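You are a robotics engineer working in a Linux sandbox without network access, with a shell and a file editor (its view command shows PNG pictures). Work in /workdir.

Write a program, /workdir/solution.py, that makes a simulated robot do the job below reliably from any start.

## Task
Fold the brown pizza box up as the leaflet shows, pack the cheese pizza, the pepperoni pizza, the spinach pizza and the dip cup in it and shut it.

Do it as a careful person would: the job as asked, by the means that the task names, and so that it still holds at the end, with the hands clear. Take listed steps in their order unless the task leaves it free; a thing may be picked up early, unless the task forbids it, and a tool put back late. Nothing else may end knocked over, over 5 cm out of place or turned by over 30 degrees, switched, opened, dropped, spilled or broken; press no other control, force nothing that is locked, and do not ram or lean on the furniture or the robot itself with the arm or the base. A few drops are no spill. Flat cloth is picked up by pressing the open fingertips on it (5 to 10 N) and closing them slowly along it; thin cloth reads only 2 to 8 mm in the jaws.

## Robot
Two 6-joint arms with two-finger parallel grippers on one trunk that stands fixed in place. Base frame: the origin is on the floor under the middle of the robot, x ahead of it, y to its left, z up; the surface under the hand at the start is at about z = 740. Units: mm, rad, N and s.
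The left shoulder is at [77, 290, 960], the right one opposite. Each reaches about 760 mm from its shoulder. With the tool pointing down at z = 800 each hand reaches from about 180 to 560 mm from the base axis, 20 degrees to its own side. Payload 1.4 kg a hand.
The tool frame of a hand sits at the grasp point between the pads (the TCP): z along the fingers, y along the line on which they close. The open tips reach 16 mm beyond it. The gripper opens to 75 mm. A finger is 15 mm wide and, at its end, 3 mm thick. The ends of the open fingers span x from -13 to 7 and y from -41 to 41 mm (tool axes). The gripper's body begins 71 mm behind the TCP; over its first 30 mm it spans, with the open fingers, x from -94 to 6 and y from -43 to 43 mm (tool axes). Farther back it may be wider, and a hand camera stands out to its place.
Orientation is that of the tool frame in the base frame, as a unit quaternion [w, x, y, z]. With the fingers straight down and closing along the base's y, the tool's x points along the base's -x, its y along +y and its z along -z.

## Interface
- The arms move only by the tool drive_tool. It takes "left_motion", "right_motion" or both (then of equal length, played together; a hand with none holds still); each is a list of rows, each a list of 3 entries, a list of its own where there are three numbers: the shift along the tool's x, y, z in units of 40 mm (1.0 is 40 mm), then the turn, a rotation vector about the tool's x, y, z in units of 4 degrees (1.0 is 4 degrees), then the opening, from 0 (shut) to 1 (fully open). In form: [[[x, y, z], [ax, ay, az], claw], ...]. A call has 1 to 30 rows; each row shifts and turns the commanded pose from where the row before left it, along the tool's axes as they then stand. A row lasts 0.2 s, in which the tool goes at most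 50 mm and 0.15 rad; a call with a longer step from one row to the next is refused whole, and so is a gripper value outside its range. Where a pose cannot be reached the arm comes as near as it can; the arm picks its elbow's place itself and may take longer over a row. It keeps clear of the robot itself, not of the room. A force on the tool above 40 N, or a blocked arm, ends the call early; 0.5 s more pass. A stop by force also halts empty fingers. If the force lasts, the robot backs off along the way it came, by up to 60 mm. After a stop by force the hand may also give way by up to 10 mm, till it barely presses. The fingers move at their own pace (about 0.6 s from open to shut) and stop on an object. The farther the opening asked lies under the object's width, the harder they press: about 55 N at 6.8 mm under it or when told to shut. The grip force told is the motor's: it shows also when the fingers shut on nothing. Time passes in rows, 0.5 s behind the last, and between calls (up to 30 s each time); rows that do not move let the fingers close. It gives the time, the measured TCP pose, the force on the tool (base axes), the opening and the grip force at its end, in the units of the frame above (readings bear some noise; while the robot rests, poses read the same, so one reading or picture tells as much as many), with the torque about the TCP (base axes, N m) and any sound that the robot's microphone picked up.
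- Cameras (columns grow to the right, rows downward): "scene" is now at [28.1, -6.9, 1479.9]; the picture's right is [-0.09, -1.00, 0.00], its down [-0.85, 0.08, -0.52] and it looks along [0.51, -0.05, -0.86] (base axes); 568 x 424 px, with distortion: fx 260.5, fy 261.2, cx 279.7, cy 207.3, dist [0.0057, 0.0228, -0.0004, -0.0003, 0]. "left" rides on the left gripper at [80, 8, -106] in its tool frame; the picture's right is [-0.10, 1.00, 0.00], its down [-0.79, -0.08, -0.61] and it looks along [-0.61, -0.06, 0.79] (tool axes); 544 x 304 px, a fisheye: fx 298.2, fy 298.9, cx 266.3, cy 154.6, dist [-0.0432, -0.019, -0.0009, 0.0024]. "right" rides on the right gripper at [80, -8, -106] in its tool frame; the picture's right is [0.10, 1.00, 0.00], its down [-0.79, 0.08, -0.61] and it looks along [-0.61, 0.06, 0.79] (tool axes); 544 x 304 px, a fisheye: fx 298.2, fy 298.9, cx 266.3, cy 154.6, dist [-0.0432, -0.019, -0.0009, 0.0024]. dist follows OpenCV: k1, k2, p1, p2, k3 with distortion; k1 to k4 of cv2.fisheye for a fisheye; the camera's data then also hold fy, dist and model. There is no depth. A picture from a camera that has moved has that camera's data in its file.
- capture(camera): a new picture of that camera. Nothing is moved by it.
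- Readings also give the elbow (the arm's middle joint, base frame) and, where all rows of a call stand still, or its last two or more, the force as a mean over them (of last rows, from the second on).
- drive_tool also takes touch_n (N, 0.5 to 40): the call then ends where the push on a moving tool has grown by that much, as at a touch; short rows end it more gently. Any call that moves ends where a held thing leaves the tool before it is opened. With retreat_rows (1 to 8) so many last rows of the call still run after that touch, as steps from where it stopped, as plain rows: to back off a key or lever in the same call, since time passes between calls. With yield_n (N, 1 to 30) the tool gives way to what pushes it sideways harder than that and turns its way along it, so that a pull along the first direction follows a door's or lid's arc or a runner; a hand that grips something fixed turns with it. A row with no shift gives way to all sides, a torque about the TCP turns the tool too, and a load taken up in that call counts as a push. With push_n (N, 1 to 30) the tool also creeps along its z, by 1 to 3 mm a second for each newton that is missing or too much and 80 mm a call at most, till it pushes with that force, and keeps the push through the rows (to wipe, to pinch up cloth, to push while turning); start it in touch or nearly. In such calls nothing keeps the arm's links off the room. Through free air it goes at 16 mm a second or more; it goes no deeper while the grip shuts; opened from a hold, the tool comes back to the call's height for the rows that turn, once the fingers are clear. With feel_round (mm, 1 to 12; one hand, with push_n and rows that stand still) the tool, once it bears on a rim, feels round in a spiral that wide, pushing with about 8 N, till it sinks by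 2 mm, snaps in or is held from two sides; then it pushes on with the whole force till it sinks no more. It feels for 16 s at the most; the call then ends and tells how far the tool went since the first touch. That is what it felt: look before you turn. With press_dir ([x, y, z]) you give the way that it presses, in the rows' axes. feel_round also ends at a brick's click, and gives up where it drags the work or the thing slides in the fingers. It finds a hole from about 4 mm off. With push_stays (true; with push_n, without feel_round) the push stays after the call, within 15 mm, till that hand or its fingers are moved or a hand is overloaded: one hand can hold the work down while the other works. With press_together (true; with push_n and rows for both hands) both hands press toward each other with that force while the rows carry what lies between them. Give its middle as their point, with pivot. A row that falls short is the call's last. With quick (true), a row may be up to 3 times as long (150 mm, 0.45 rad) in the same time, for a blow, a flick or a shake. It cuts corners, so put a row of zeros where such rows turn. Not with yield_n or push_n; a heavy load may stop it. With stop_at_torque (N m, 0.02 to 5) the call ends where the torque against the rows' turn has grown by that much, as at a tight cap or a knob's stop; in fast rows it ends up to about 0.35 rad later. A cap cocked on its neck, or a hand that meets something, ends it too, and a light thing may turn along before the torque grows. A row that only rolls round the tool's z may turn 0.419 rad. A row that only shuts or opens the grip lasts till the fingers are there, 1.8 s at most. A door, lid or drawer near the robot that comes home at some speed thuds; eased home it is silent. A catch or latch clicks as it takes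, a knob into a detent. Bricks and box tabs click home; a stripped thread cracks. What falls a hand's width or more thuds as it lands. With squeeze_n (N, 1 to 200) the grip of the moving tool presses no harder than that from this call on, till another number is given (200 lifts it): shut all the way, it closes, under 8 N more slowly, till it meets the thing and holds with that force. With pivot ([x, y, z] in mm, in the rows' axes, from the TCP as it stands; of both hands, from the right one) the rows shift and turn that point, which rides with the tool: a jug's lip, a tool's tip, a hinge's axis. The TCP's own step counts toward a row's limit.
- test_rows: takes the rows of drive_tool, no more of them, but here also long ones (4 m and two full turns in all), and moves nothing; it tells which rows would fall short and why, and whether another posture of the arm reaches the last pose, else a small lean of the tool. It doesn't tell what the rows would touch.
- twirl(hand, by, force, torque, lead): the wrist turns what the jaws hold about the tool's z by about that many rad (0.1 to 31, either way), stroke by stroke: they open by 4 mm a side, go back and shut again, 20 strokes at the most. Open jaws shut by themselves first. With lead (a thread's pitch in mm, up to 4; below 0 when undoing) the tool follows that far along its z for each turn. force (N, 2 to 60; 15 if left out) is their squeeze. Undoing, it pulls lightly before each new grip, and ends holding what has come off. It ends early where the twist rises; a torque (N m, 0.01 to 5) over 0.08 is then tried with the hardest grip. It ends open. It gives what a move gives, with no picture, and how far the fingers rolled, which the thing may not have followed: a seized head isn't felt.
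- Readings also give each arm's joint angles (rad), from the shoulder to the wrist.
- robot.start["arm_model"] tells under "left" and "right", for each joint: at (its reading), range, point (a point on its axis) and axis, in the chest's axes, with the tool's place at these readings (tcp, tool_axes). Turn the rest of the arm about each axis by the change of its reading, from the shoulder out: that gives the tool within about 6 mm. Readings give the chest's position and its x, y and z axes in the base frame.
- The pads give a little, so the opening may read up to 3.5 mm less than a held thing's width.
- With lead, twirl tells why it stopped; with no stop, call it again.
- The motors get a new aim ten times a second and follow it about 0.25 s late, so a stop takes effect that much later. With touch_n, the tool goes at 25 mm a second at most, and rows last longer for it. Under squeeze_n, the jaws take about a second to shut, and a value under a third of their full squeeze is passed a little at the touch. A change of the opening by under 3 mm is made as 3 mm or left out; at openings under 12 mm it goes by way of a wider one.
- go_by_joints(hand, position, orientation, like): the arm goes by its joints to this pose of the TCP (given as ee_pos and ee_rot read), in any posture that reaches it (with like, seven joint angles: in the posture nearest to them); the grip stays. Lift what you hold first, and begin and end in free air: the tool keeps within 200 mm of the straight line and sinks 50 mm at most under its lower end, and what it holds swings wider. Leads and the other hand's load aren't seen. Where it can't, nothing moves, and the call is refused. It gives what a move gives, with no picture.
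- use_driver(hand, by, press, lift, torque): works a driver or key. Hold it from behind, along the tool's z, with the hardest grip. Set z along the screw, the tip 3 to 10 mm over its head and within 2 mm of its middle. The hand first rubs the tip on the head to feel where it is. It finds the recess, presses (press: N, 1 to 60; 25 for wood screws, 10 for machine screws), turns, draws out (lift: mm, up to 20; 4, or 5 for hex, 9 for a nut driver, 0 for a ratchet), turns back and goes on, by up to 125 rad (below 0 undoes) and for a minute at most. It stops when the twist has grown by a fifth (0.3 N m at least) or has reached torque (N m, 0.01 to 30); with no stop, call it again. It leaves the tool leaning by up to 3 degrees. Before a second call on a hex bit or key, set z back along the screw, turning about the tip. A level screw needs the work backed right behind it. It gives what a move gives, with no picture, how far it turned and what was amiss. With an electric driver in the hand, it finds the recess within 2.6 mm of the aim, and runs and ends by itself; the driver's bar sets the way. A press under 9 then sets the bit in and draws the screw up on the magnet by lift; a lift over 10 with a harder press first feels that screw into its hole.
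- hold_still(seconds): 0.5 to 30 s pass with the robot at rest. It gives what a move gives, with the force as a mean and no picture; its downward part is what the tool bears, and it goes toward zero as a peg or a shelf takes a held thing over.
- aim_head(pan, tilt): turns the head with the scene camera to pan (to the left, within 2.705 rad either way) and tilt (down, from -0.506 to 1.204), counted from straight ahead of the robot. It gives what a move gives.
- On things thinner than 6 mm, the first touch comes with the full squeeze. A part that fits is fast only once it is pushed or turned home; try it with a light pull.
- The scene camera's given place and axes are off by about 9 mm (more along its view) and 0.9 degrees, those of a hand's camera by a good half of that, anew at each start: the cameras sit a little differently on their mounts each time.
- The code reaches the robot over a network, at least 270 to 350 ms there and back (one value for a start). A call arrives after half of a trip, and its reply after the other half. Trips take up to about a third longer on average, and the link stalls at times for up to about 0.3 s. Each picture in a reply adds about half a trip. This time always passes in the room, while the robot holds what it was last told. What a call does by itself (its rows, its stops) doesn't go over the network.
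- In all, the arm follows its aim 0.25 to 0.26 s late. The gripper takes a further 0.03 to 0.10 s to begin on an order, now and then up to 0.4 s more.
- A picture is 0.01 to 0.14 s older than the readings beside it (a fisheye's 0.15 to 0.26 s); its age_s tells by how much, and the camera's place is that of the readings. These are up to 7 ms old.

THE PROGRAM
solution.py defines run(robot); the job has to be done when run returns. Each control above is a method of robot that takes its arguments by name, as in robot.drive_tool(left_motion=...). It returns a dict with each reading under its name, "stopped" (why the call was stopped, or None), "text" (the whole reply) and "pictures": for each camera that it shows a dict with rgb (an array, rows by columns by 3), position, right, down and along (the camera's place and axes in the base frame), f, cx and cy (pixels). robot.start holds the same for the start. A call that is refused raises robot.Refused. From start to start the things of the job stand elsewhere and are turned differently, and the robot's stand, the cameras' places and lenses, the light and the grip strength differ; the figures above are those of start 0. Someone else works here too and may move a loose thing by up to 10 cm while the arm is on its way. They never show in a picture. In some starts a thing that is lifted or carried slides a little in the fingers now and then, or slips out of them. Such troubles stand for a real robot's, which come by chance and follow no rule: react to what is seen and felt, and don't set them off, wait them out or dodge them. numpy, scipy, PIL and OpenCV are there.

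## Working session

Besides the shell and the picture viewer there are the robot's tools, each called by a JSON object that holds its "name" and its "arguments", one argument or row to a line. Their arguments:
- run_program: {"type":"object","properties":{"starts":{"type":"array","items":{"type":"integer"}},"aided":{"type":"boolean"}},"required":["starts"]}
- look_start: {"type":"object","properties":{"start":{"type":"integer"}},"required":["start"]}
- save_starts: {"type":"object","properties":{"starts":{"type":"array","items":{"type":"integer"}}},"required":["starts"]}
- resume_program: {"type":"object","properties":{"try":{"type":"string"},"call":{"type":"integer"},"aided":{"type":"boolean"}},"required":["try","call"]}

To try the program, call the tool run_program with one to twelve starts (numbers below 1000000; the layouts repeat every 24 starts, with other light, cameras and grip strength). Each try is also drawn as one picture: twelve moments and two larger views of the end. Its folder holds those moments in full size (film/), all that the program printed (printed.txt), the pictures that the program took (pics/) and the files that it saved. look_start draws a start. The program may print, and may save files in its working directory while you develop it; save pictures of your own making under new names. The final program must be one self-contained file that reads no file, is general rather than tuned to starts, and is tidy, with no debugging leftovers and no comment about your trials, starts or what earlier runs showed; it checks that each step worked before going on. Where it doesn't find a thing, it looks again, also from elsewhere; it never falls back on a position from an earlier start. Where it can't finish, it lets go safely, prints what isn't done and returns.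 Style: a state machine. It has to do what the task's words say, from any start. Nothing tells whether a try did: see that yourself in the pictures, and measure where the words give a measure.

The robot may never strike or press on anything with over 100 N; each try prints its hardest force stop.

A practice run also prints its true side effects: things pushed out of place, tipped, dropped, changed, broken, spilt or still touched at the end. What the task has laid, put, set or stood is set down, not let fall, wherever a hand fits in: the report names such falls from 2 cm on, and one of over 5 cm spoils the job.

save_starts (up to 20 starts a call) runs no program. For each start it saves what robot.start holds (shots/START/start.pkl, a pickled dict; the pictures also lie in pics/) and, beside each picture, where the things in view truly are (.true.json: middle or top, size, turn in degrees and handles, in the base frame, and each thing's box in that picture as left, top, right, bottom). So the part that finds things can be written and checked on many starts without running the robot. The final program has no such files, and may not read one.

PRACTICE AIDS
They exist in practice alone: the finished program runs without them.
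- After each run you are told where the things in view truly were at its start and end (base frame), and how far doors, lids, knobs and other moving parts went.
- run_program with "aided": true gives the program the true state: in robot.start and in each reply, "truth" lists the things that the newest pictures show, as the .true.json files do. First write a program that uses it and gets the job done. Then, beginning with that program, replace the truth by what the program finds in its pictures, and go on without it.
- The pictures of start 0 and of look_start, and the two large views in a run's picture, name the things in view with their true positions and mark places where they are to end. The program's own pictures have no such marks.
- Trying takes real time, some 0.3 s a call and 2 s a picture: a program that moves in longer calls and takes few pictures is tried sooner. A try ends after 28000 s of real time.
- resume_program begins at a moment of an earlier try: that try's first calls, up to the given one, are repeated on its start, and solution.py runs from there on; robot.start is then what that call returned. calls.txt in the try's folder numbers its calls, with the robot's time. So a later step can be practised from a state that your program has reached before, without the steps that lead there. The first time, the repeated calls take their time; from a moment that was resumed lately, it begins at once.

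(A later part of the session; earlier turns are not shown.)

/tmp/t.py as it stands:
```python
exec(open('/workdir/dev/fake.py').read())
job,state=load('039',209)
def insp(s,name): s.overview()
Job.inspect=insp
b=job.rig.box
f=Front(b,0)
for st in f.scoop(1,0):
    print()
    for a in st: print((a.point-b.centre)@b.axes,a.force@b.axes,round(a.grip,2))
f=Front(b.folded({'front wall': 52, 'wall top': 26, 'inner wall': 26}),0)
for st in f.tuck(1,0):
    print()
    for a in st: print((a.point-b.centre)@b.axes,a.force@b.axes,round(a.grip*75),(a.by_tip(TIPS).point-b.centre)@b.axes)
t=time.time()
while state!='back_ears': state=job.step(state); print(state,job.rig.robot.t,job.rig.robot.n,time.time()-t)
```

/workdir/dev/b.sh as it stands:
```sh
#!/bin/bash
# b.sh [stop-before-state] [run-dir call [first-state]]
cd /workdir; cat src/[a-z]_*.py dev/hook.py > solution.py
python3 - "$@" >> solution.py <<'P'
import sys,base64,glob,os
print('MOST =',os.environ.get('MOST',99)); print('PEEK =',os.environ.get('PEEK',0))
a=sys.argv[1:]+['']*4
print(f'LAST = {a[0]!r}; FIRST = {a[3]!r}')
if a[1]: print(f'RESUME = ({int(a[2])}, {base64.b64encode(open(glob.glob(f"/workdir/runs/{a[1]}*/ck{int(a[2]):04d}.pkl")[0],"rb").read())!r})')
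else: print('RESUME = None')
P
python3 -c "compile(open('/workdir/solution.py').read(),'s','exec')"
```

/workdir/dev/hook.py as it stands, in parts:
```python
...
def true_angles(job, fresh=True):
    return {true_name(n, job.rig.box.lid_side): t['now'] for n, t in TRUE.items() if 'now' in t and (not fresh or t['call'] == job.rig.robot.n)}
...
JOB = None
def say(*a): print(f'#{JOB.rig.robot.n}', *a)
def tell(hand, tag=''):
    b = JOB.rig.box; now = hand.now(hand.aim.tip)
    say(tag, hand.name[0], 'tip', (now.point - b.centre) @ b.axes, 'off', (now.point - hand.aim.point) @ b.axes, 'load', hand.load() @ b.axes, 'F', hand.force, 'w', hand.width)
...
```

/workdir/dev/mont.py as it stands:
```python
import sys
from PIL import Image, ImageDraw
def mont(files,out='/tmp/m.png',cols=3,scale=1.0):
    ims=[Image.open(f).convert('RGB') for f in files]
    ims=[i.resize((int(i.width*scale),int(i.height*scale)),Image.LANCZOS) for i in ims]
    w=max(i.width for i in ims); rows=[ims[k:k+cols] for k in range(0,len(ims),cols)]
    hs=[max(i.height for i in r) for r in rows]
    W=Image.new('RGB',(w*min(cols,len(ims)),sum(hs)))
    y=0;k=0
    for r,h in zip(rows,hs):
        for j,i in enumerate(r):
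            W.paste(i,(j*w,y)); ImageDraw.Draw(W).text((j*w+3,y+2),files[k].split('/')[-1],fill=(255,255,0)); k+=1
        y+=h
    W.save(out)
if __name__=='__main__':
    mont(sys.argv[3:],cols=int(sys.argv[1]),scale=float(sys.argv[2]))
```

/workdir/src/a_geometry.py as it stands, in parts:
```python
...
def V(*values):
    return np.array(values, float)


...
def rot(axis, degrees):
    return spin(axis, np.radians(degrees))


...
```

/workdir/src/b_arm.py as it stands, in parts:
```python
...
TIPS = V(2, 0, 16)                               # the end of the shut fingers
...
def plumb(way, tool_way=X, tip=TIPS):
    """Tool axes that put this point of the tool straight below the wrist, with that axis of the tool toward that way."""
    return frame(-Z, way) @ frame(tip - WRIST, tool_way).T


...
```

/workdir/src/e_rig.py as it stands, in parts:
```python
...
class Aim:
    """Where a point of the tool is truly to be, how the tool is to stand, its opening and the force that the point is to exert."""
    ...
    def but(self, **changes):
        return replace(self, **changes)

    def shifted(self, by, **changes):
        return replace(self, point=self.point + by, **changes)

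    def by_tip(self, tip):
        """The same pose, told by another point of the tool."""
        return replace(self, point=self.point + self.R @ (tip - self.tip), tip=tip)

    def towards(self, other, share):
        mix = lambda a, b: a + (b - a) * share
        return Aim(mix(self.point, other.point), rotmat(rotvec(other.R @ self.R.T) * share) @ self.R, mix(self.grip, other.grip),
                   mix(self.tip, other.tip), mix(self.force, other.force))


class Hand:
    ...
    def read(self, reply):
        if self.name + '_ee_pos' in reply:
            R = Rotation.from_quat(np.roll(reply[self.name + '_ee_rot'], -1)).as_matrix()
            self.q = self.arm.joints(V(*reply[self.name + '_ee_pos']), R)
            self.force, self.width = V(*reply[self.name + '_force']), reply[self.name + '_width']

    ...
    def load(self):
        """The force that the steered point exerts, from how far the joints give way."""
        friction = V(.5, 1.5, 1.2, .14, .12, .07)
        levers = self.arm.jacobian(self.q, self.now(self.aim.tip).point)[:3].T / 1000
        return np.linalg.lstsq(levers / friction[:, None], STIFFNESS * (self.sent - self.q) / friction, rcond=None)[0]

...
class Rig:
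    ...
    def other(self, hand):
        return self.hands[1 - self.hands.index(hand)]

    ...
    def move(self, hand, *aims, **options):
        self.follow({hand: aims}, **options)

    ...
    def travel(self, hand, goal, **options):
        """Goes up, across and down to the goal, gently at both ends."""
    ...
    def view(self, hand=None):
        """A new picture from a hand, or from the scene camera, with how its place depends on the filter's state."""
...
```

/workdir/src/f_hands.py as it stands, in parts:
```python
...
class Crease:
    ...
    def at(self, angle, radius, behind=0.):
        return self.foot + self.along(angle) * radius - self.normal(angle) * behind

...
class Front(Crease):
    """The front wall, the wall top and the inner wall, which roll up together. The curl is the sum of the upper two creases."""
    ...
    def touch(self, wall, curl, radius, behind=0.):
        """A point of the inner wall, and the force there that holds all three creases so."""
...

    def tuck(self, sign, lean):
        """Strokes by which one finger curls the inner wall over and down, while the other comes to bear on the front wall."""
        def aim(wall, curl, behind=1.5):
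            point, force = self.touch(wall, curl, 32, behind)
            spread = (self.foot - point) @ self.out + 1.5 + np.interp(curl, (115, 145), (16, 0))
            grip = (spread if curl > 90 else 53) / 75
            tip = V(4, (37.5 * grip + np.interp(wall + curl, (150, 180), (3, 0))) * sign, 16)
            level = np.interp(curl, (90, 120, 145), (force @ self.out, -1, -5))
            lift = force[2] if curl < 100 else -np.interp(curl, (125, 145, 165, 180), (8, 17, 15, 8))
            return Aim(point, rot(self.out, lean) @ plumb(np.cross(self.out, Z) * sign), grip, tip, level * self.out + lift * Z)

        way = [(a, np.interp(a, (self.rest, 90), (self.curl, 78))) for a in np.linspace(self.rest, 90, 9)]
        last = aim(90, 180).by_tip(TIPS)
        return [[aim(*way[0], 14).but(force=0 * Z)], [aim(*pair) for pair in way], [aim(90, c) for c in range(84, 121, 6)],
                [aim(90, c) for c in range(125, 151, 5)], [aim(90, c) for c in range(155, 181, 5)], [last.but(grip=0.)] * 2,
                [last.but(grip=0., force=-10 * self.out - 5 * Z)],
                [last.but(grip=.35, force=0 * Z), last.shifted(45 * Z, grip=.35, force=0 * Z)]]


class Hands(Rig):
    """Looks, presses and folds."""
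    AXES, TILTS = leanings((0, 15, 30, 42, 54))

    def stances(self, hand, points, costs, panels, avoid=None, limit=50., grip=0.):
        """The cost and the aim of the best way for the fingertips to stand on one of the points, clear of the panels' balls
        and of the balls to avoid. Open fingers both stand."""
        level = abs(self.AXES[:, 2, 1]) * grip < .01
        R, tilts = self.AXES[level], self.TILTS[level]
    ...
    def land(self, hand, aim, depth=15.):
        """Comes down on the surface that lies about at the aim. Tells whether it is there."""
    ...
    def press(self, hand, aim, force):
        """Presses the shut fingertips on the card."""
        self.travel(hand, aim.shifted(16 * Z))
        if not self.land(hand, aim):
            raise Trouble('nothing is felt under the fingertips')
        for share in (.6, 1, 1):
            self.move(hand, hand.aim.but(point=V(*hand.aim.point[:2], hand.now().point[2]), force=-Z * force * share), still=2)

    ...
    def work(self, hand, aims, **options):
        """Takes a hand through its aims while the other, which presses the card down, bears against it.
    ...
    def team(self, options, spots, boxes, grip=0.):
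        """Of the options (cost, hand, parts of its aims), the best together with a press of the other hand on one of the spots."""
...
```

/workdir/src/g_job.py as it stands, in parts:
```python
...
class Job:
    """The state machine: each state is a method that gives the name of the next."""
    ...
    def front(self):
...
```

View /tmp/m.png

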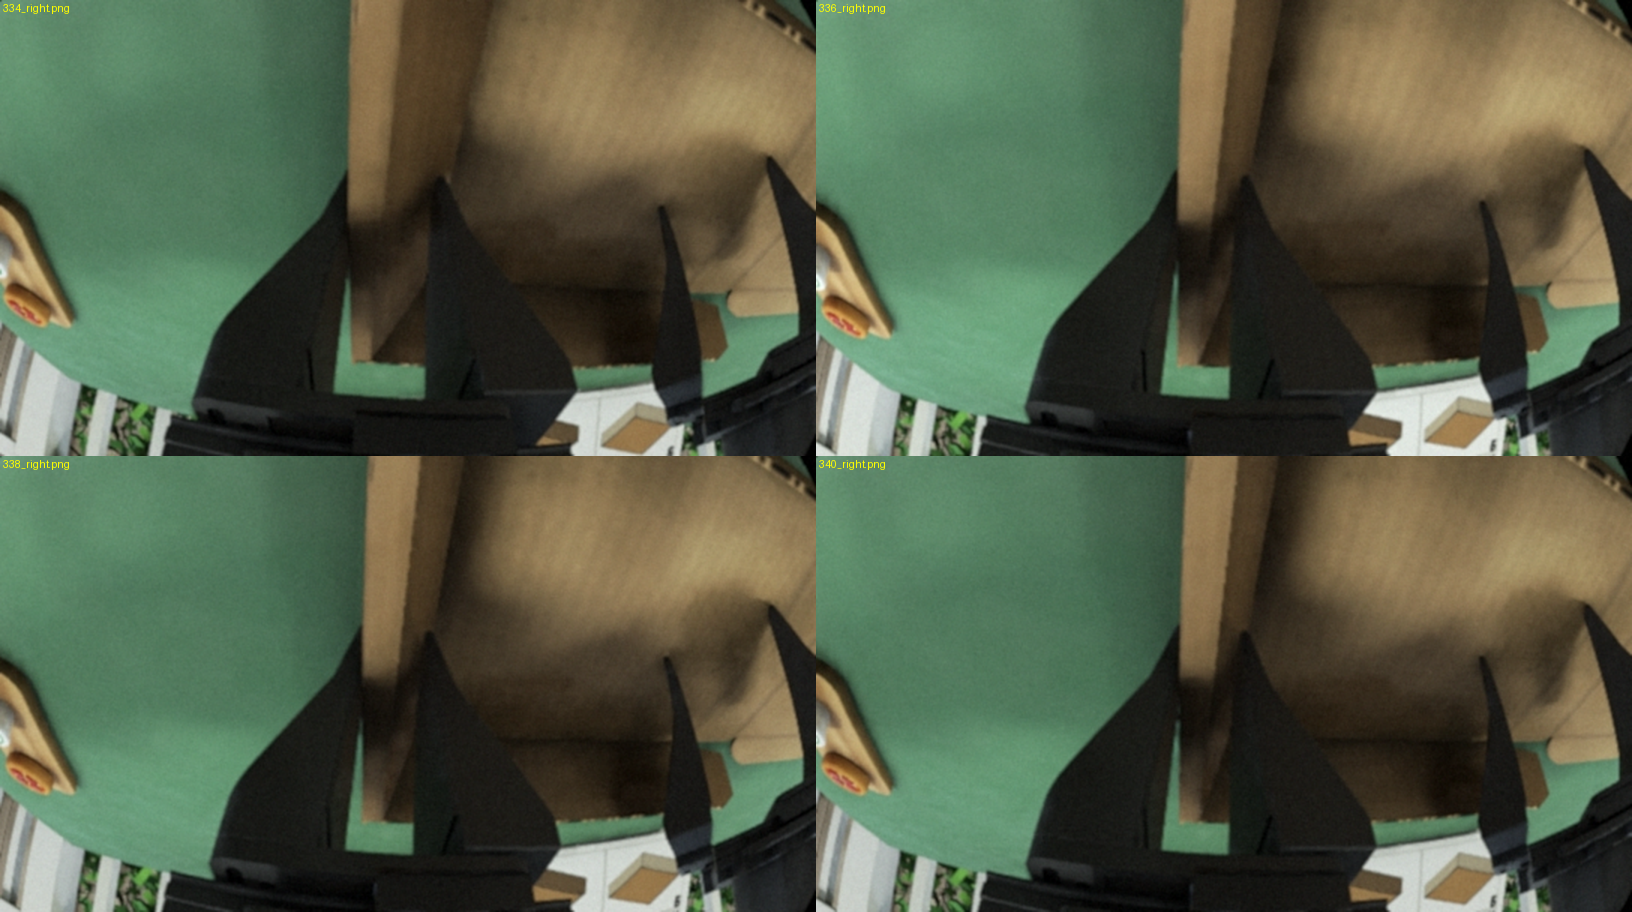

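```bash
cd /workdir; python3 - <<'P'
s=open('src/f_hands.py').read()
old=s[s.index("    def tuck(self, sign, lean):"):s.index("class Hands(Rig):")]
new='''    def tuck(self, sign, lean):
        """Strokes by which one finger curls the inner wall over and down, while the other comes to bear on the front wall's top.
        The jaws shut aslant, which lifts the inner wall, so that its tabs slide over the floor and do not jam."""
        corner = self.at(90, self.width + .5, 1.5)

        def aim(wall, curl, behind=1.5):
            point, force = self.touch(wall, curl, 33, behind)
            R = rot(np.cross(Z, self.out), -np.interp(curl, (80, 130), (0, 17))) @ rot(self.out, lean) @ plumb(np.cross(self.out, Z) * sign)
            grip = (54 if curl <= 90 else (point - corner) @ R[:, 1] * sign + np.interp(curl, (115, 145), (14, 0))) / 75
            tip = V(4, (37.5 * grip + np.interp(wall + curl, (150, 180), (3, 0))) * sign, 16)
            force = force if curl < 100 else -np.interp(curl, (120, 145), (1, 4)) * self.out - np.interp(curl, (125, 145), (8, 13)) * Z
            return Aim(point, R, grip, tip, force)

        way = [(a, np.interp(a, (self.rest, 90), (self.curl, max(self.curl, 78)))) for a in np.linspace(self.rest, 90, 9)]
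        last = aim(90, 155).by_tip(TIPS).but(force=-4 * self.out)
        shut = last.shifted(7 * sign * -last.R[:, 1], grip=0.)
        away = shut.but(grip=.45, force=0 * Z)
        return [[aim(*way[0], 14).but(force=0 * Z)], [aim(*pair) for pair in way], [aim(90, c) for c in range(int(way[-1][1]) + 6, 121, 6)],
                [aim(90, c) for c in range(125, 156, 5)], [last, last.towards(shut, .5), shut, shut], [shut.but(force=-6 * self.out - 12 * Z)],
                [away, away, away.shifted(-45 * away.R[:, 2])]]


'''
s=s.replace(old,new)
open('src/f_hands.py','w').write(s)
s=open('/tmp/t.py').read()
s=s.replace("(a.by_tip(TIPS).point-b.centre)@b.axes)","(a.by_tip(TIPS).point-b.centre)@b.axes,a.R[:,2]@b.axes)")
open('/tmp/t.py','w').write(s)
P
python3 /tmp/t.py | tail -32; PEEK=1 MOST=1 dev/b.sh back_ears 042 257
```

```text
[ -0.  -58.1  60.4] [ 0.   2.  -4.2] 54 [  1.9 -86.3  60.8] [ 0.2  0.  -1. ]

[ -0.  -57.2  56.3] [-0.   1.9 -4.6] 54 [  1.9 -84.8  57.4] [ 0.2 -0.  -1. ]
[ -0.  -56.7  52.1] [ 0.   1.7 -4.9] 54 [  1.9 -83.6  54.2] [ 0.2 -0.1 -1. ]
[  0.  -56.6  47.9] [-0.   1.6 -5.2] 55 [  1.9 -84.2  51. ] [ 0.2 -0.1 -1. ]
[ -0.  -57.   43.8] [-0.  1. -8.] 56 [  1.9 -84.5  47.9] [ 0.2 -0.1 -1. ]
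[ -0.  -57.8  39.9] [-0.  1. -8.] 55 [  1.9 -85.   45. ] [ 0.2 -0.2 -1. ]
[ -0.  -58.9  36.6] [-0.  1. -8.] 55 [  1.9 -85.8  42.6] [ 0.2 -0.2 -0.9]
[ -0.  -60.3  33.5] [-0.  1. -8.] 52 [  1.9 -85.6  40.1] [ 0.2 -0.2 -0.9]

[ -0.  -61.7  31. ] [ 0.   1.6 -8. ] 49 [  1.9 -85.4  38. ] [ 0.2 -0.3 -0.9]
[ -0.  -63.4  28.6] [ 0.   2.2 -9.2] 46 [  1.9 -85.4  35.9] [ 0.2 -0.3 -0.9]
[ -0.  -65.2  26.4] [ -0.    2.8 -10.5] 43 [  1.9 -85.6  33.1] [ 0.2 -0.3 -0.9]
[ -0.  -67.3  24.4] [  0.    3.4 -11.8] 39 [  1.9 -85.9  30.6] [ 0.2 -0.3 -0.9]
[ -0.  -69.5  22.5] [ -0.   4. -13.] 35 [  1.9 -86.3  28.1] [ 0.2 -0.3 -0.9]
[ -0.  -71.8  20.8] [ -0.   4. -13.] 34 [  1.9 -87.8  26.2] [ 0.2 -0.3 -0.9]
[ -0.  -74.3  19.4] [ -0.   4. -13.] 32 [  1.9 -89.3  24.5] [ 0.2 -0.3 -0.9]

[  1.9 -89.3  24.5] [-0.  4.  0.] 32 [  1.9 -89.3  24.5] [ 0.2 -0.3 -0.9]
[  1.9 -92.7  25.5] [-0.  4.  0.] 16 [  1.9 -92.7  25.5] [ 0.2 -0.3 -0.9]
[  1.9 -96.   26.5] [-0.  4.  0.] 0 [  1.9 -96.   26.5] [ 0.2 -0.3 -0.9]
[  1.9 -96.   26.5] [-0.  4.  0.] 0 [  1.9 -96.   26.5] [ 0.2 -0.3 -0.9]

[  1.9 -96.   26.5] [ -0.   6. -12.] 0 [  1.9 -96.   26.5] [ 0.2 -0.3 -0.9]

[  1.9 -96.   26.5] [0. 0. 0.] 34 [  1.9 -96.   26.5] [ 0.2 -0.3 -0.9]
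[  1.9 -96.   26.5] [0. 0. 0.] 34 [  1.9 -96.   26.5] [ 0.2 -0.3 -0.9]
[ -9.1 -83.3  68.3] [0. 0. 0.] 34 [ -9.1 -83.3  68.3] [ 0.2 -0.3 -0.9]
team 3.3 right [  -0.  -203.7    0. ] [0.25, 0.2, -0.95] holder [-0. 60.  3.] [-0.0, -0.7, -0.72]
front 79.39999999999999 25 3.6050631999969482
team 2.6 right [  -0.  -133.4   81.3] [0.24, 0.01, -0.97] holder [-0. 60.  3.] [-0.0, -0.7, -0.72]
back_ears 129.05 43 5.870819330215454
```

{"name": "resume_program", "arguments": {
  "try": "042_start4",
  "call": 257,
  "aided": true
}}

```text
start 4: the program ran to its end; ended at 757 s after 35 calls; force stops 0; side effects: none; picture: runs/045_start4/film.png
truly, at the start (base frame, mm): brown pizza box middle [466.0, -72.0, 741.0], turned 5.0 degrees; cheese pizza middle [469.0, 381.0, 760.0], turned -53.0 degrees; brown pizza box inside top [466.0, -70.0, 743.0], turned 5.0 degrees; pepperoni pizza middle [594.0, -483.0, 760.0], turned 113.0 degrees; spinach pizza middle [548.0, 441.0, 760.0], turned 27.0 degrees; dip cup middle [498.0, -454.0, 762.0], turned 73.0 degrees; brown pizza box left front ear middle [362.0, -204.0, 741.0], turned to -0.0 degrees (shut 90.0, open 0.0); brown pizza box left side middle [351.0, -82.0, 741.0], turned to 0.0 degrees (shut 90.0, open 0.0); brown pizza box front wall middle [477.0, -192.0, 741.0], turned to -0.0 degrees (shut 90.0, open 0.0); brown pizza box wall top middle [479.0, -219.0, 741.0], turned to -0.0 degrees (shut 90.0, open 0.0); brown pizza box inner wall middle [482.0, -246.0, 741.0], turned to 0.0 degrees (shut 90.0, open 0.0); brown pizza box left back ear middle [340.0, 37.0, 741.0], turned to 0.0 degrees (shut 90.0, open 0.0); brown pizza box right front ear middle [592.0, -183.0, 741.0], turned to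 -0.0 degrees (shut 90.0, open 0.0); brown pizza box back wall middle [454.0, 49.0, 741.0], turned to -0.0 degrees (shut 90.0, open 0.0); brown pizza box right side middle [581.0, -61.0, 741.0], turned to 0.0 degrees (shut 90.0, open 0.0); brown pizza box lid flap middle [433.0, 274.0, 741.0], turned to 0.0 degrees (shut 90.0, open 0.0)
truly, at the end (base frame, mm): brown pizza box middle [400.0, -87.0, 742.0], turned 2.0 degrees; cheese pizza middle [469.0, 381.0, 760.0], turned -53.0 degrees; brown pizza box inside top [400.0, -85.0, 743.0], turned 2.0 degrees; pepperoni pizza middle [594.0, -483.0, 760.0], turned 113.0 degrees; spinach pizza middle [548.0, 441.0, 760.0], turned 27.0 degrees; dip cup middle [498.0, -454.0, 762.0], turned 73.0 degrees; serving board middle [508.0, 411.0, 746.0], turned -53.0 degrees; serving board middle [546.0, -468.0, 746.0], turned 73.0 degrees; brown pizza box lid flap middle [387.0, 260.0, 742.0], turned to 0.0 degrees (shut 90.0, open 0.0); brown pizza box wall top middle [405.0, -212.0, 783.0], turned to 55.9 degrees (shut 90.0, open 0.0); brown pizza box inner wall middle [404.0, -188.0, 790.0], turned to 61.5 degrees (shut 90.0, open 0.0); brown pizza box left front ear middle [341.0, -184.0, 767.0], turned to 87.6 degrees (shut 90.0, open 0.0); brown pizza box front wall middle [405.0, -198.0, 761.0], turned to 52.4 degrees (shut 90.0, open 0.0); brown pizza box right front ear middle [467.0, -180.0, 766.0], turned to 86.2 degrees (shut 90.0, open 0.0)
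truly, parts that move: brown pizza box left front ear turns from 90 (shut) to 0 (open) degrees: -0 at the start, -0 to 92.4 on the way, 87.6 at the end; brown pizza box left side turns from 90 (shut) to 0 (open) degrees: 0 at the start, 0 to 90.2 on the way, 87.6 at the end; brown pizza box front wall turns from 90 (shut) to 0 (open) degrees: -0 at the start, -0 to 90.7 on the way, 52.4 at the end; brown pizza box wall top turns from 90 (shut) to 0 (open) degrees: -0 at the start, -0 to 97.7 on the way, 55.9 at the end; brown pizza box inner wall turns from 90 (shut) to 0 (open) degrees: 0 at the start, 0 to 111 on the way, 61.5 at the end; brown pizza box left back ear turns from 90 (shut) to 0 (open) degrees: 0 at the start, -13.3 to 0 on the way, -13.3 at the end; brown pizza box right front ear turns from 90 (shut) to 0 (open) degrees: -0 at the start, -0 to 92.4 on the way, 86.2 at the end; brown pizza box back wall turns from 90 (shut) to 0 (open) degrees: -0 at the start, -0 to -0 on the way, -0 at the end
#257 team 2.6 right [  -0.  -134.1   81.2] [0.24, 0.01, -0.97] holder [-0. 60.  3.] [-0.0, -0.7, -0.72]
#269 stroke TRUE [400. -92.   2.] 0 {'wall top': 47, 'front wall': 52, 'near front ear': 90, 'far front ear': 86, 'near side': 88, 'near back ear': -13, 'far side': 88, 'far back ear': -15}
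#271 stroke TRUE [400. -92.   2.] 0 {'inner wall': 5, 'wall top': 69, 'front wall': 91, 'near front ear': 92, 'far front ear': 92}
#273 stroke TRUE [400. -92.   2.] 0 {'inner wall': 13, 'wall top': 97, 'near side': 90, 'far side': 90}
#275 stroke TRUE [400. -92.   2.] 0 {'inner wall': 50}
#277 stroke TRUE [400. -89.   2.] 0 {'inner wall': 88, 'wall top': 78}
#279 stroke TRUE [400. -88.   2.] 0 {'inner wall': 111, 'wall top': 69, 'near front ear': 90, 'far front ear': 90}
#286 rest TRUE [400. -87.   2.] 0 {'inner wall': 62, 'wall top': 56, 'front wall': 52, 'near front ear': 88, 'far front ear': 86, 'near side': 88, 'far side': 88}
#290 rest TRUE [400. -87.   2.] 0 {}
#292 == next back_ears t=756.6
```

```bash
cd /workdir; grep 'bend' runs/045_start4/detail.txt | cut -c1-200 | tail -14; python3 - <<'P'
import pickle,glob
for f in sorted(glob.glob('/workdir/runs/045_start4/view*.pkl'))[2:6]:
    d=pickle.load(open(f,'rb')); print(f[-8:],{k:v for k,v in d['true'].items() if 'back' not in k and 'wing' not in k})
P
python3 dev/mont.py 2 1.5 $(ls runs/045_start4/pics/*right.png | tail -4)
```

```text
#268 bend r aim [  -0.  -134.1   81.2] off [-0.5  0.9  3.2] f [0. 0. 0.] load [ 1.7  1.1 -8.3] F [-0.5 -1.7  1.4] w 53.6
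#268 bend l aim [ 0.  60.   0.1] off [-5.4 -1.  -0.4] f [  0.   0. -18.] load [  0.6   2.5 -15.8] F [-0.5  0.5 15.3] w 60.4
#270 bend r aim [  0.  -58.1  60.4] off [-1.7 -0.5  1. ] f [ 0.   2.  -4.4] load [ 1.   2.6 -7.3] F [ 1.  -1.9  3.1] w 53.6
#270 bend l aim [ 0.  60.   0.1] off [-5.9 -3.3 -0.1] f [ -0.   -1.2 -18. ] load [  0.6   3.5 -13.4] F [-1.8  1.8 13.2] w 60.4
#272 bend r aim [  0.  -60.3  33.5] off [-1.4  3.1  0.3] f [ 0.  1. -8.] load [ 0.6 -0.1 -8.8] F [-2.2 -1.8  3.3] w 52.2
#272 bend l aim [ 0.  60.   0.1] off [-5.7 -3.  -0.2] f [ -0.   -0.6 -18. ] load [  0.6   3.5 -14.2] F [-1.5  1.  14.1] w 60.4
#274 bend r aim [  0.  -74.3  19.4] off [-1.9 -2.1  1.4] f [  0.   4. -13.] load [  1.1   4.2 -15.9] F [-0.5 -3.2  9. ] w 32.3
#274 bend l aim [ 0.  60.   0.1] off [-6.4 -4.3  0.2] f [ -0.   -2.4 -18. ] load [  0.7   3.2 -11.9] F [-2.2  0.9 12.4] w 60.4
#276 bend r aim [  1.9 -96.   26.5] off [-0.7  2.   2.1] f [0. 4. 0.] load [ 1.7  3.  -1.9] F [-0.6 -5.9  4. ] w 20.2
#276 bend l aim [ 0.  60.   0.1] off [-6.4 -4.4  0. ] f [ -0.   -2.4 -18. ] load [  0.6   2.8 -13.8] F [-0.1  0.7 13.5] w 60.4
#278 bend r aim [  1.9 -96.   26.5] off [-1.2  0.7  2. ] f [  0.   6. -12.] load [  1.2   5.4 -14.6] F [ 3.6 -6.9 13.2] w 13.3
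#278 bend l aim [ 0.  60.   0.1] off [-7.  -5.5  0.7] f [ -0.   -3.6 -18. ] load [  0.6   3.2 -11.1] F [-1.3  1.  12. ] w 60.4
#281 bend r aim [ -9.1 -83.3  68.3] off [ 1.5  0.1 -0.4] f [0. 0. 0.] load [-0.2  1.   3.4] F [ 0.6 -0.1 -3.2] w 34.0
#281 bend l aim [ 0.  60.   0.1] off [-6.  -3.5 -0.1] f [  0.   0. -18.] load [  0.9   3.4 -15.9] F [ 1.4 -0.8 13.8] w 60.4
0273.pkl {'flap': 0.0, 'inner wall': 13.2, 'wall top': 97.1, 'front wall': 90.6, 'near front ear': 91.6, 'far front ear': 91.6, 'near side': 90.2, 'far side': 90.2, 'lid': -0.0}
0275.pkl {'flap': 0.0, 'inner wall': 50.1, 'wall top': 97.7, 'front wall': 90.5, 'near front ear': 91.1, 'far front ear': 91.0, 'near side': 90.2, 'far side': 90.2, 'lid': -0.0}
0277.pkl {'flap': 0.0, 'inner wall': 87.9, 'wall top': 77.5, 'front wall': 90.6, 'near front ear': 92.3, 'far front ear': 92.3, 'near side': 90.1, 'far side': 90.1, 'lid': -0.0}
0279.pkl {'flap': 0.0, 'inner wall': 111.0, 'wall top': 69.0, 'front wall': 90.5, 'near front ear': 90.0, 'far front ear': 90.0, 'near side': 90.1, 'far side': 90.1, 'lid': -0.0}
```

View /tmp/m.png

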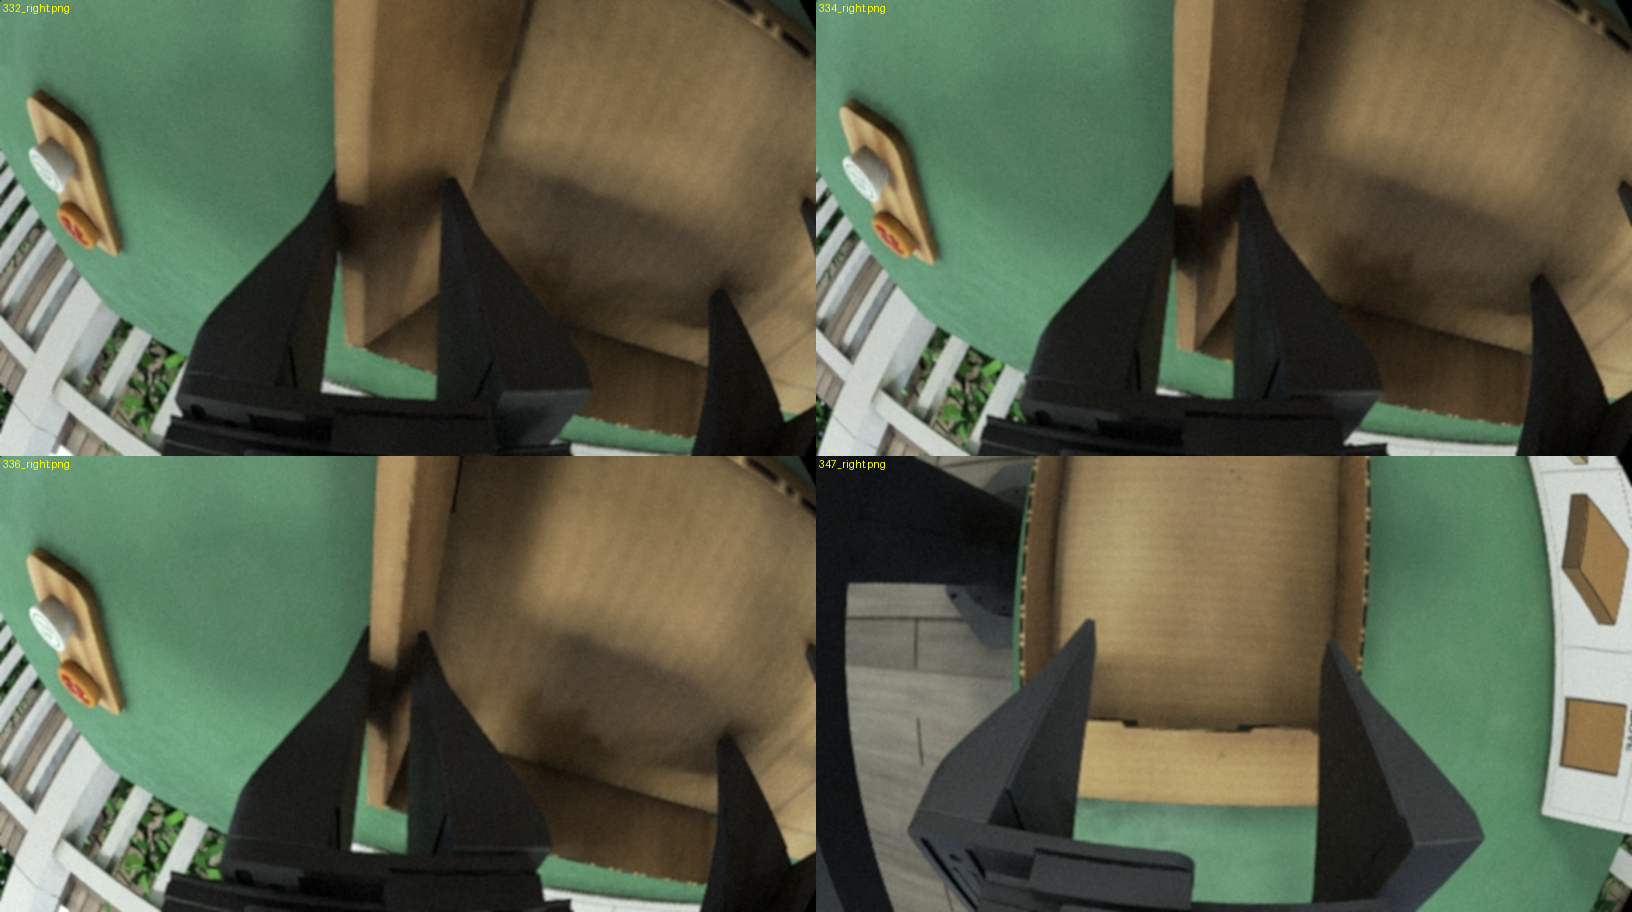

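```bash
cd /workdir; cat > src/x_exp.py <<'P'


def short(tag=''):
    a = true_angles(JOB)
    say(tag, {k: round(v, 1) for k, v in a.items() if k in ('front wall', 'wall top', 'inner wall')})
def e_prep(self):
    rig = self.rig; front = Front(rig.box, 0)
    hand, strokes, stance = rig.team([(0, rig.hands[1], front.tuck(s, 0)) for s in (1, -1)], [(0, 60)], [rig.box], grip=.8)
    rig.press(rig.other(hand), stance, 18); rig.travel(hand, strokes[0][0].shifted(22 * Z))
    for st in strokes[:-1]: rig.work(hand, st, speed=5, squeeze_n=45)
    rig.view(hand); short('shut'); tell(hand)
    return 'e_try'
def e_try(self):
    rig = self.rig; hand = rig.hands[1]; front = Front(rig.box, 0); first = hand.aim; out = front.out
    def go(tag, aims, **k):
        rig.work(hand, aims, speed=5, **k); snd = [l for l in rig.robot.last['text'].split('\n') if 'sound' in l or 'click' in l]; rig.view(hand); short(tag); tell(hand, snd)
    exec(EXP, {**globals(), **locals()})
Job.e_prep, Job.e_try = e_prep, e_try
P
cp src/x_exp.py /tmp/x0.py
cat >> src/x_exp.py <<'P'
EXP = '''
for sq in (30, 20, 14, 9):
    go(f'sq{sq}', [first.but(force=-5 * out - 18 * Z)] * 3, squeeze_n=sq)
go('open', [first.but(grip=.45, force=0 * Z)] * 3)
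'''
P
dev/b.sh '' 042 257 e_prep
```

```text
(no output)
```

{"name": "resume_program", "arguments": {
  "try": "042_start4",
  "call": 257,
  "aided": true
}}

```text
start 4: the program ran to its end; ended at 729 s after 27 calls; force stops 0; side effects: pizza box is still touched; picture: runs/046_start4/film.png
truly, at the start (base frame, mm): brown pizza box middle [466.0, -72.0, 741.0], turned 5.0 degrees; cheese pizza middle [469.0, 381.0, 760.0], turned -53.0 degrees; brown pizza box inside top [466.0, -70.0, 743.0], turned 5.0 degrees; pepperoni pizza middle [594.0, -483.0, 760.0], turned 113.0 degrees; spinach pizza middle [548.0, 441.0, 760.0], turned 27.0 degrees; dip cup middle [498.0, -454.0, 762.0], turned 73.0 degrees; brown pizza box left front ear middle [362.0, -204.0, 741.0], turned to -0.0 degrees (shut 90.0, open 0.0); brown pizza box left side middle [351.0, -82.0, 741.0], turned to 0.0 degrees (shut 90.0, open 0.0); brown pizza box front wall middle [477.0, -192.0, 741.0], turned to -0.0 degrees (shut 90.0, open 0.0); brown pizza box wall top middle [479.0, -219.0, 741.0], turned to -0.0 degrees (shut 90.0, open 0.0); brown pizza box inner wall middle [482.0, -246.0, 741.0], turned to 0.0 degrees (shut 90.0, open 0.0); brown pizza box left back ear middle [340.0, 37.0, 741.0], turned to 0.0 degrees (shut 90.0, open 0.0); brown pizza box right front ear middle [592.0, -183.0, 741.0], turned to -0.0 degrees (shut 90.0, open 0.0); brown pizza box back wall middle [454.0, 49.0, 741.0], turned to -0.0 degrees (shut 90.0, open 0.0); brown pizza box right side middle [581.0, -61.0, 741.0], turned to 0.0 degrees (shut 90.0, open 0.0); brown pizza box lid flap middle [433.0, 274.0, 741.0], turned to 0.0 degrees (shut 90.0, open 0.0)
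truly, at the end (base frame, mm): brown pizza box middle [400.0, -88.0, 741.0], turned 2.0 degrees; cheese pizza middle [469.0, 381.0, 760.0], turned -53.0 degrees; brown pizza box inside top [400.0, -86.0, 743.0], turned 2.0 degrees; pepperoni pizza middle [594.0, -483.0, 760.0], turned 113.0 degrees; spinach pizza middle [548.0, 441.0, 760.0], turned 27.0 degrees; dip cup middle [498.0, -454.0, 762.0], turned 73.0 degrees; brown pizza box wall top middle [403.0, -182.0, 790.0], turned to 76.1 degrees (shut 90.0, open 0.0); brown pizza box inner wall middle [403.0, -178.0, 768.0], turned to 102.8 degrees (shut 90.0, open 0.0); brown pizza box front wall middle [404.0, -185.0, 766.0], turned to 89.6 degrees (shut 90.0, open 0.0); brown pizza box back wall middle [396.0, 33.0, 742.0], turned to 0.0 degrees (shut 90.0, open 0.0); brown pizza box left front ear middle [341.0, -184.0, 766.0], turned to 89.6 degrees (shut 90.0, open 0.0); brown pizza box right front ear middle [466.0, -179.0, 766.0], turned to 89.6 degrees (shut 90.0, open 0.0); brown pizza box left side middle [308.0, -91.0, 766.0], turned to 88.6 degrees (shut 90.0, open 0.0); brown pizza box left back ear middle [298.0, 28.0, 765.0], turned to -13.3 degrees (shut 90.0, open 0.0); brown pizza box right side middle [492.0, -85.0, 766.0], turned to 88.9 degrees (shut 90.0, open 0.0); brown pizza box right back ear middle [495.0, 35.0, 765.0], turned to -14.9 degrees (shut 90.0, open 0.0)
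truly, parts that move: brown pizza box left front ear turns from 90 (shut) to 0 (open) degrees: -0 at the start, -0 to 92.4 on the way, 89.6 at the end; brown pizza box left side turns from 90 (shut) to 0 (open) degrees: 0 at the start, 0 to 90.2 on the way, 88.6 at the end; brown pizza box front wall turns from 90 (shut) to 0 (open) degrees: -0 at the start, -0 to 90.7 on the way, 89.6 at the end; brown pizza box wall top turns from 90 (shut) to 0 (open) degrees: -0 at the start, -0 to 98.2 on the way, 76.1 at the end; brown pizza box inner wall turns from 90 (shut) to 0 (open) degrees: 0 at the start, 0 to 110.9 on the way, 102.8 at the end; brown pizza box left back ear turns from 90 (shut) to 0 (open) degrees: 0 at the start, -13.3 to 0 on the way, -13.3 at the end; brown pizza box right front ear turns from 90 (shut) to 0 (open) degrees: -0 at the start, -0 to 92.4 on the way, 89.6 at the end; brown pizza box back wall turns from 90 (shut) to 0 (open) degrees: -0 at the start, -0 to -0 on the way, 0 at the end
#257 team 2.6 right [  -0.  -134.1   81.2] [0.24, 0.01, -0.97] holder [-0. 60.  3.] [-0.0, -0.7, -0.72]
#274 shut {'inner wall': 110.9, 'wall top': 69.1, 'front wall': 90.5}
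#274  r tip [  0.6 -95.6  28.7] off [-1.3  0.4  2.1] load [  1.1   5.5 -14. ] F [ 5.4 -6.1 12.9] w 13.3
#274 == next e_try t=716.0
#276 sq30 {'inner wall': 110.2, 'wall top': 69.9, 'front wall': 90.5}
#276 [] r tip [  0.4 -96.1  28.1] off [-1.5 -0.1  1.6] load [  1.3   5.  -18.8] F [-3.2 -9.  18.1] w 13.4
#278 sq20 {'inner wall': 109.9, 'wall top': 70.1, 'front wall': 90.5}
#278 [] r tip [  0.4 -96.3  28.2] off [-1.6 -0.2  1.6] load [  0.8   4.9 -18.5] F [ 3.1 -2.8 18.4] w 13.4
#280 sq14 {'inner wall': 108.9, 'wall top': 71.2, 'front wall': 90.5}
#280 [] r tip [  0.5 -96.   28.1] off [-1.5 -0.   1.6] load [  1.2   4.6 -19.8] F [-2.3 -7.8 16.6] w 13.6
#282 sq9 {'inner wall': 105.7, 'wall top': 74.6, 'front wall': 90.5}
#282 [] r tip [  0.5 -96.3  27.9] off [-1.5 -0.3  1.4] load [  1.1   4.9 -18.9] F [-0.9 -3.3 14.8] w 13.8
#284 open {'inner wall': 102.9, 'wall top': 76.0, 'front wall': 89.6}
#284 [] r tip [  1.7 -95.4  27.4] off [-0.2  0.6  0.8] load [ 0.8 -0.1  0.3] F [ 2.9  2.  -0.4] w 33.5
#284 == next None t=727.9
```

```bash
cd /workdir; cp /tmp/x0.py src/x_exp.py; sed -i "s/snd = \[l for l in rig.robot.last\['text'\].split('\\\\n') if 'sound' in l or 'click' in l\]/snd = {k: v for k, v in rig.robot.last.items() if not k.startswith(('left', 'right', 'chest', 'text', 'pictures', 'truth', 'head', 'clock', 'stopped'))}/" src/x_exp.py; grep -n snd src/x_exp.py | cut -c1-200
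cat >> src/x_exp.py <<'P'
EXP = '''
for a in (6, 12, 18):
    go(f'tilt{a}', [first.but(R=rot(np.cross(Z, out), -a) @ first.R, point=first.point + a * .4 * out + a * .1 * Z, force=-6 * out - 12 * Z)] * 3, squeeze_n=45)
last = hand.aim
go('sq', [last] * 4, squeeze_n=12)
go('open', [last.but(grip=.55, force=0 * Z)] * 3)
rig.move(hand, hand.aim.shifted(-45 * last.R[:, 2]))
top = Aim(rig.box.at(0, -90, 52), plumb(out), 0.)
rig.travel(hand, top.shifted(16 * Z)); print(rig.land(hand, top))
for f in (8, 16, 26):
    go(f'press{f}', [hand.aim.but(force=-f * Z)] * 2)
print(rig.robot.last.keys())
go('off', [top.shifted(20 * Z)])
'''
P
dev/b.sh '' 046 274 e_try
```

```text
16:        rig.work(hand, aims, speed=5, **k); snd = {k: v for k, v in rig.robot.last.items() if not k.startswith(('left', 'right', 'chest', 'text', 'pictures', 'truth', 'head', 'clock', 'stopped'))};
```

{"name": "resume_program", "arguments": {
  "try": "046_start4",
  "call": 274,
  "aided": true
}}

```text
start 4: the program ran to its end; ended at 730 s after 11 calls; force stops 0; side effects: pizza box is still touched; picture: runs/047_start4/film.png
truly, at the start (base frame, mm): brown pizza box middle [466.0, -72.0, 741.0], turned 5.0 degrees; cheese pizza middle [469.0, 381.0, 760.0], turned -53.0 degrees; brown pizza box inside top [466.0, -70.0, 743.0], turned 5.0 degrees; pepperoni pizza middle [594.0, -483.0, 760.0], turned 113.0 degrees; spinach pizza middle [548.0, 441.0, 760.0], turned 27.0 degrees; dip cup middle [498.0, -454.0, 762.0], turned 73.0 degrees; brown pizza box left front ear middle [362.0, -204.0, 741.0], turned to -0.0 degrees (shut 90.0, open 0.0); brown pizza box left side middle [351.0, -82.0, 741.0], turned to 0.0 degrees (shut 90.0, open 0.0); brown pizza box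 front wall middle [477.0, -192.0, 741.0], turned to -0.0 degrees (shut 90.0, open 0.0); brown pizza box wall top middle [479.0, -219.0, 741.0], turned to -0.0 degrees (shut 90.0, open 0.0); brown pizza box inner wall middle [482.0, -246.0, 741.0], turned to 0.0 degrees (shut 90.0, open 0.0); brown pizza box left back ear middle [340.0, 37.0, 741.0], turned to 0.0 degrees (shut 90.0, open 0.0); brown pizza box right front ear middle [592.0, -183.0, 741.0], turned to -0.0 degrees (shut 90.0, open 0.0); brown pizza box back wall middle [454.0, 49.0, 741.0], turned to -0.0 degrees (shut 90.0, open 0.0); brown pizza box right side middle [581.0, -61.0, 741.0], turned to 0.0 degrees (shut 90.0, open 0.0); brown pizza box lid flap middle [433.0, 274.0, 741.0], turned to 0.0 degrees (shut 90.0, open 0.0)
truly, at the end (base frame, mm): brown pizza box middle [401.0, -85.0, 741.0], turned 2.0 degrees; cheese pizza middle [469.0, 381.0, 760.0], turned -53.0 degrees; brown pizza box inside top [401.0, -83.0, 743.0], turned 2.0 degrees; pepperoni pizza middle [594.0, -483.0, 760.0], turned 113.0 degrees; spinach pizza middle [548.0, 441.0, 760.0], turned 27.0 degrees; dip cup middle [498.0, -454.0, 762.0], turned 73.0 degrees; brown pizza box wall top middle [404.0, -178.0, 790.0], turned to 79.3 degrees (shut 90.0, open 0.0); brown pizza box inner wall middle [404.0, -174.0, 767.0], turned to 99.7 degrees (shut 90.0, open 0.0); brown pizza box front wall middle [404.0, -181.0, 766.0], turned to 89.5 degrees (shut 90.0, open 0.0); brown pizza box back wall middle [396.0, 36.0, 741.0], turned to 0.0 degrees (shut 90.0, open 0.0); brown pizza box left front ear middle [342.0, -180.0, 765.0], turned to 89.6 degrees (shut 90.0, open 0.0); brown pizza box right front ear middle [466.0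, -176.0, 765.0], turned to 89.6 degrees (shut 90.0, open 0.0); brown pizza box left side middle [309.0, -88.0, 766.0], turned to 90.4 degrees (shut 90.0, open 0.0); brown pizza box left back ear middle [299.0, 31.0, 766.0], turned to -13.3 degrees (shut 90.0, open 0.0); brown pizza box right side middle [492.0, -81.0, 766.0], turned to 90.5 degrees (shut 90.0, open 0.0); brown pizza box right back ear middle [495.0, 38.0, 766.0], turned to -14.9 degrees (shut 90.0, open 0.0)
truly, parts that move: brown pizza box left front ear turns from 90 (shut) to 0 (open) degrees: -0 at the start, -0 to 92.4 on the way, 89.6 at the end; brown pizza box left side turns from 90 (shut) to 0 (open) degrees: 0 at the start, 0 to 90.4 on the way, 90.4 at the end; brown pizza box front wall turns from 90 (shut) to 0 (open) degrees: -0 at the start, -0 to 90.7 on the way, 89.5 at the end; brown pizza box wall top turns from 90 (shut) to 0 (open) degrees: -0 at the start, -0 to 98.2 on the way, 79.3 at the end; brown pizza box inner wall turns from 90 (shut) to 0 (open) degrees: 0 at the start, 0 to 110.9 on the way, 99.7 at the end; brown pizza box left back ear turns from 90 (shut) to 0 (open) degrees: 0 at the start, -13.3 to 0 on the way, -13.3 at the end; brown pizza box right front ear turns from 90 (shut) to 0 (open) degrees: -0 at the start, -0 to 92.4 on the way, 89.6 at the end; brown pizza box back wall turns from 90 (shut) to 0 (open) degrees: -0 at the start, -0 to -0 on the way, 0 at the end
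#276 tilt6 {'wall top': 73.6, 'inner wall': 106.6, 'front wall': 90.6}
#276 {} r tip [  1.2 -92.8  28.2] off [-0.7  5.6  1.1] load [ 1.4  5.  -9.7] F [-2.2 -9.4 15. ] w 14.5
#278 tilt12 {'wall top': 75.1, 'inner wall': 105.2, 'front wall': 90.6}
#278 {} r tip [  1.4 -93.1  28.2] off [-0.6  7.7  0.4] load [ 1.3  5.1 -7.6] F [-1.2 -9.8 15.4] w 16.5
#280 tilt18 {'wall top': 76.7, 'inner wall': 103.6, 'front wall': 90.6}
#280 {} r tip [  1.5 -94.   28. ] off [-0.5  9.2 -0.3] load [ 2.1  4.  -9.8] F [ 4.9 -5.1 17.3] w 19.2
#282 sq {'wall top': 79.5, 'inner wall': 100.9, 'front wall': 90.5}
#282 {'heard': 'click, click'} r tip [  2.  -94.3  27.8] off [ 0.1  8.9 -0.5] load [  2.2   2.1 -14.1] F [-3.1 -5.6 14. ] w 20.7
#284 open {'wall top': 79.3, 'inner wall': 99.7, 'front wall': 89.5}
#284 {} r tip [   3.5 -100.2   29. ] off [1.5 3.  0.7] load [ 0.4 -1.  -0.2] F [-3.5 -3.   1.6] w 41.0
Traceback (most recent call last):
  File "solution.py", line 1298, in follow_hook
    try: _follow(self, plans, *a, **k)
         ~~~~~~~^^^^^^^^^^^^^^^^^^^^^^
  File "solution.py", line 635, in follow
    self.play(paths, still, **options)
    ~~~~~~~~~^^^^^^^^^^^^^^^^^^^^^^^^^
  File "solution.py", line 620, in play
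    raise Trouble(f'a move ended early: {reply["stopped"] or reply["text"]}')
<run_path>.Trouble: a move ended early: clock: 729.6
left_ee_pos: [387.4, -31.4, 763.2]
left_ee_rot: [0.297, 0.663, 0.633, -0.269]
left_force: [-7.1, 3.8, 13.9]
left_moment: [-0.3, 0.0, -0.08]
left_width: 60.4
left_finger_force: 0.2
left_joint angles: [0.639, 0.716, 0.0, 1.944, -0.106, 0.956, -0.785]
left_elbow: [214.9, 184.9, 1159.1]
right_ee_pos: [387.0, -170.7, 806.6]
right_ee_rot: [0.091, -0.051, 0.951, -0.29]
right_force: [10.2, -7.0, -10.2]
right_moment: [-0.05, 0.12, 0.01]
right_width: 41.0
right_finger_force: 0.0
right_joint angles: [0.592, 0.754, 0.0, 1.6, 0.948, 2.169, 0.534]
right_elbow: [227.1, -187.9, 1152.2]
right hand out of reach, approached as far as the arm can: row 3 (row 3: the arm would meet the other arm; short by 4.0 mm and 0.0 rad)
right joints allow a turn about the tool's z of: [1.396, 0.0]
the right forearm leant on something, up to 21 N
chest position: [-0.2, 0.1, 960.0]
chest axes: [[1.0, 0.0, 0.0001], [0.0, 1.0, 0.0], [-0.0001, 0.0, 1.0]]
head pan, tilt: [0.019, 1.035]
```

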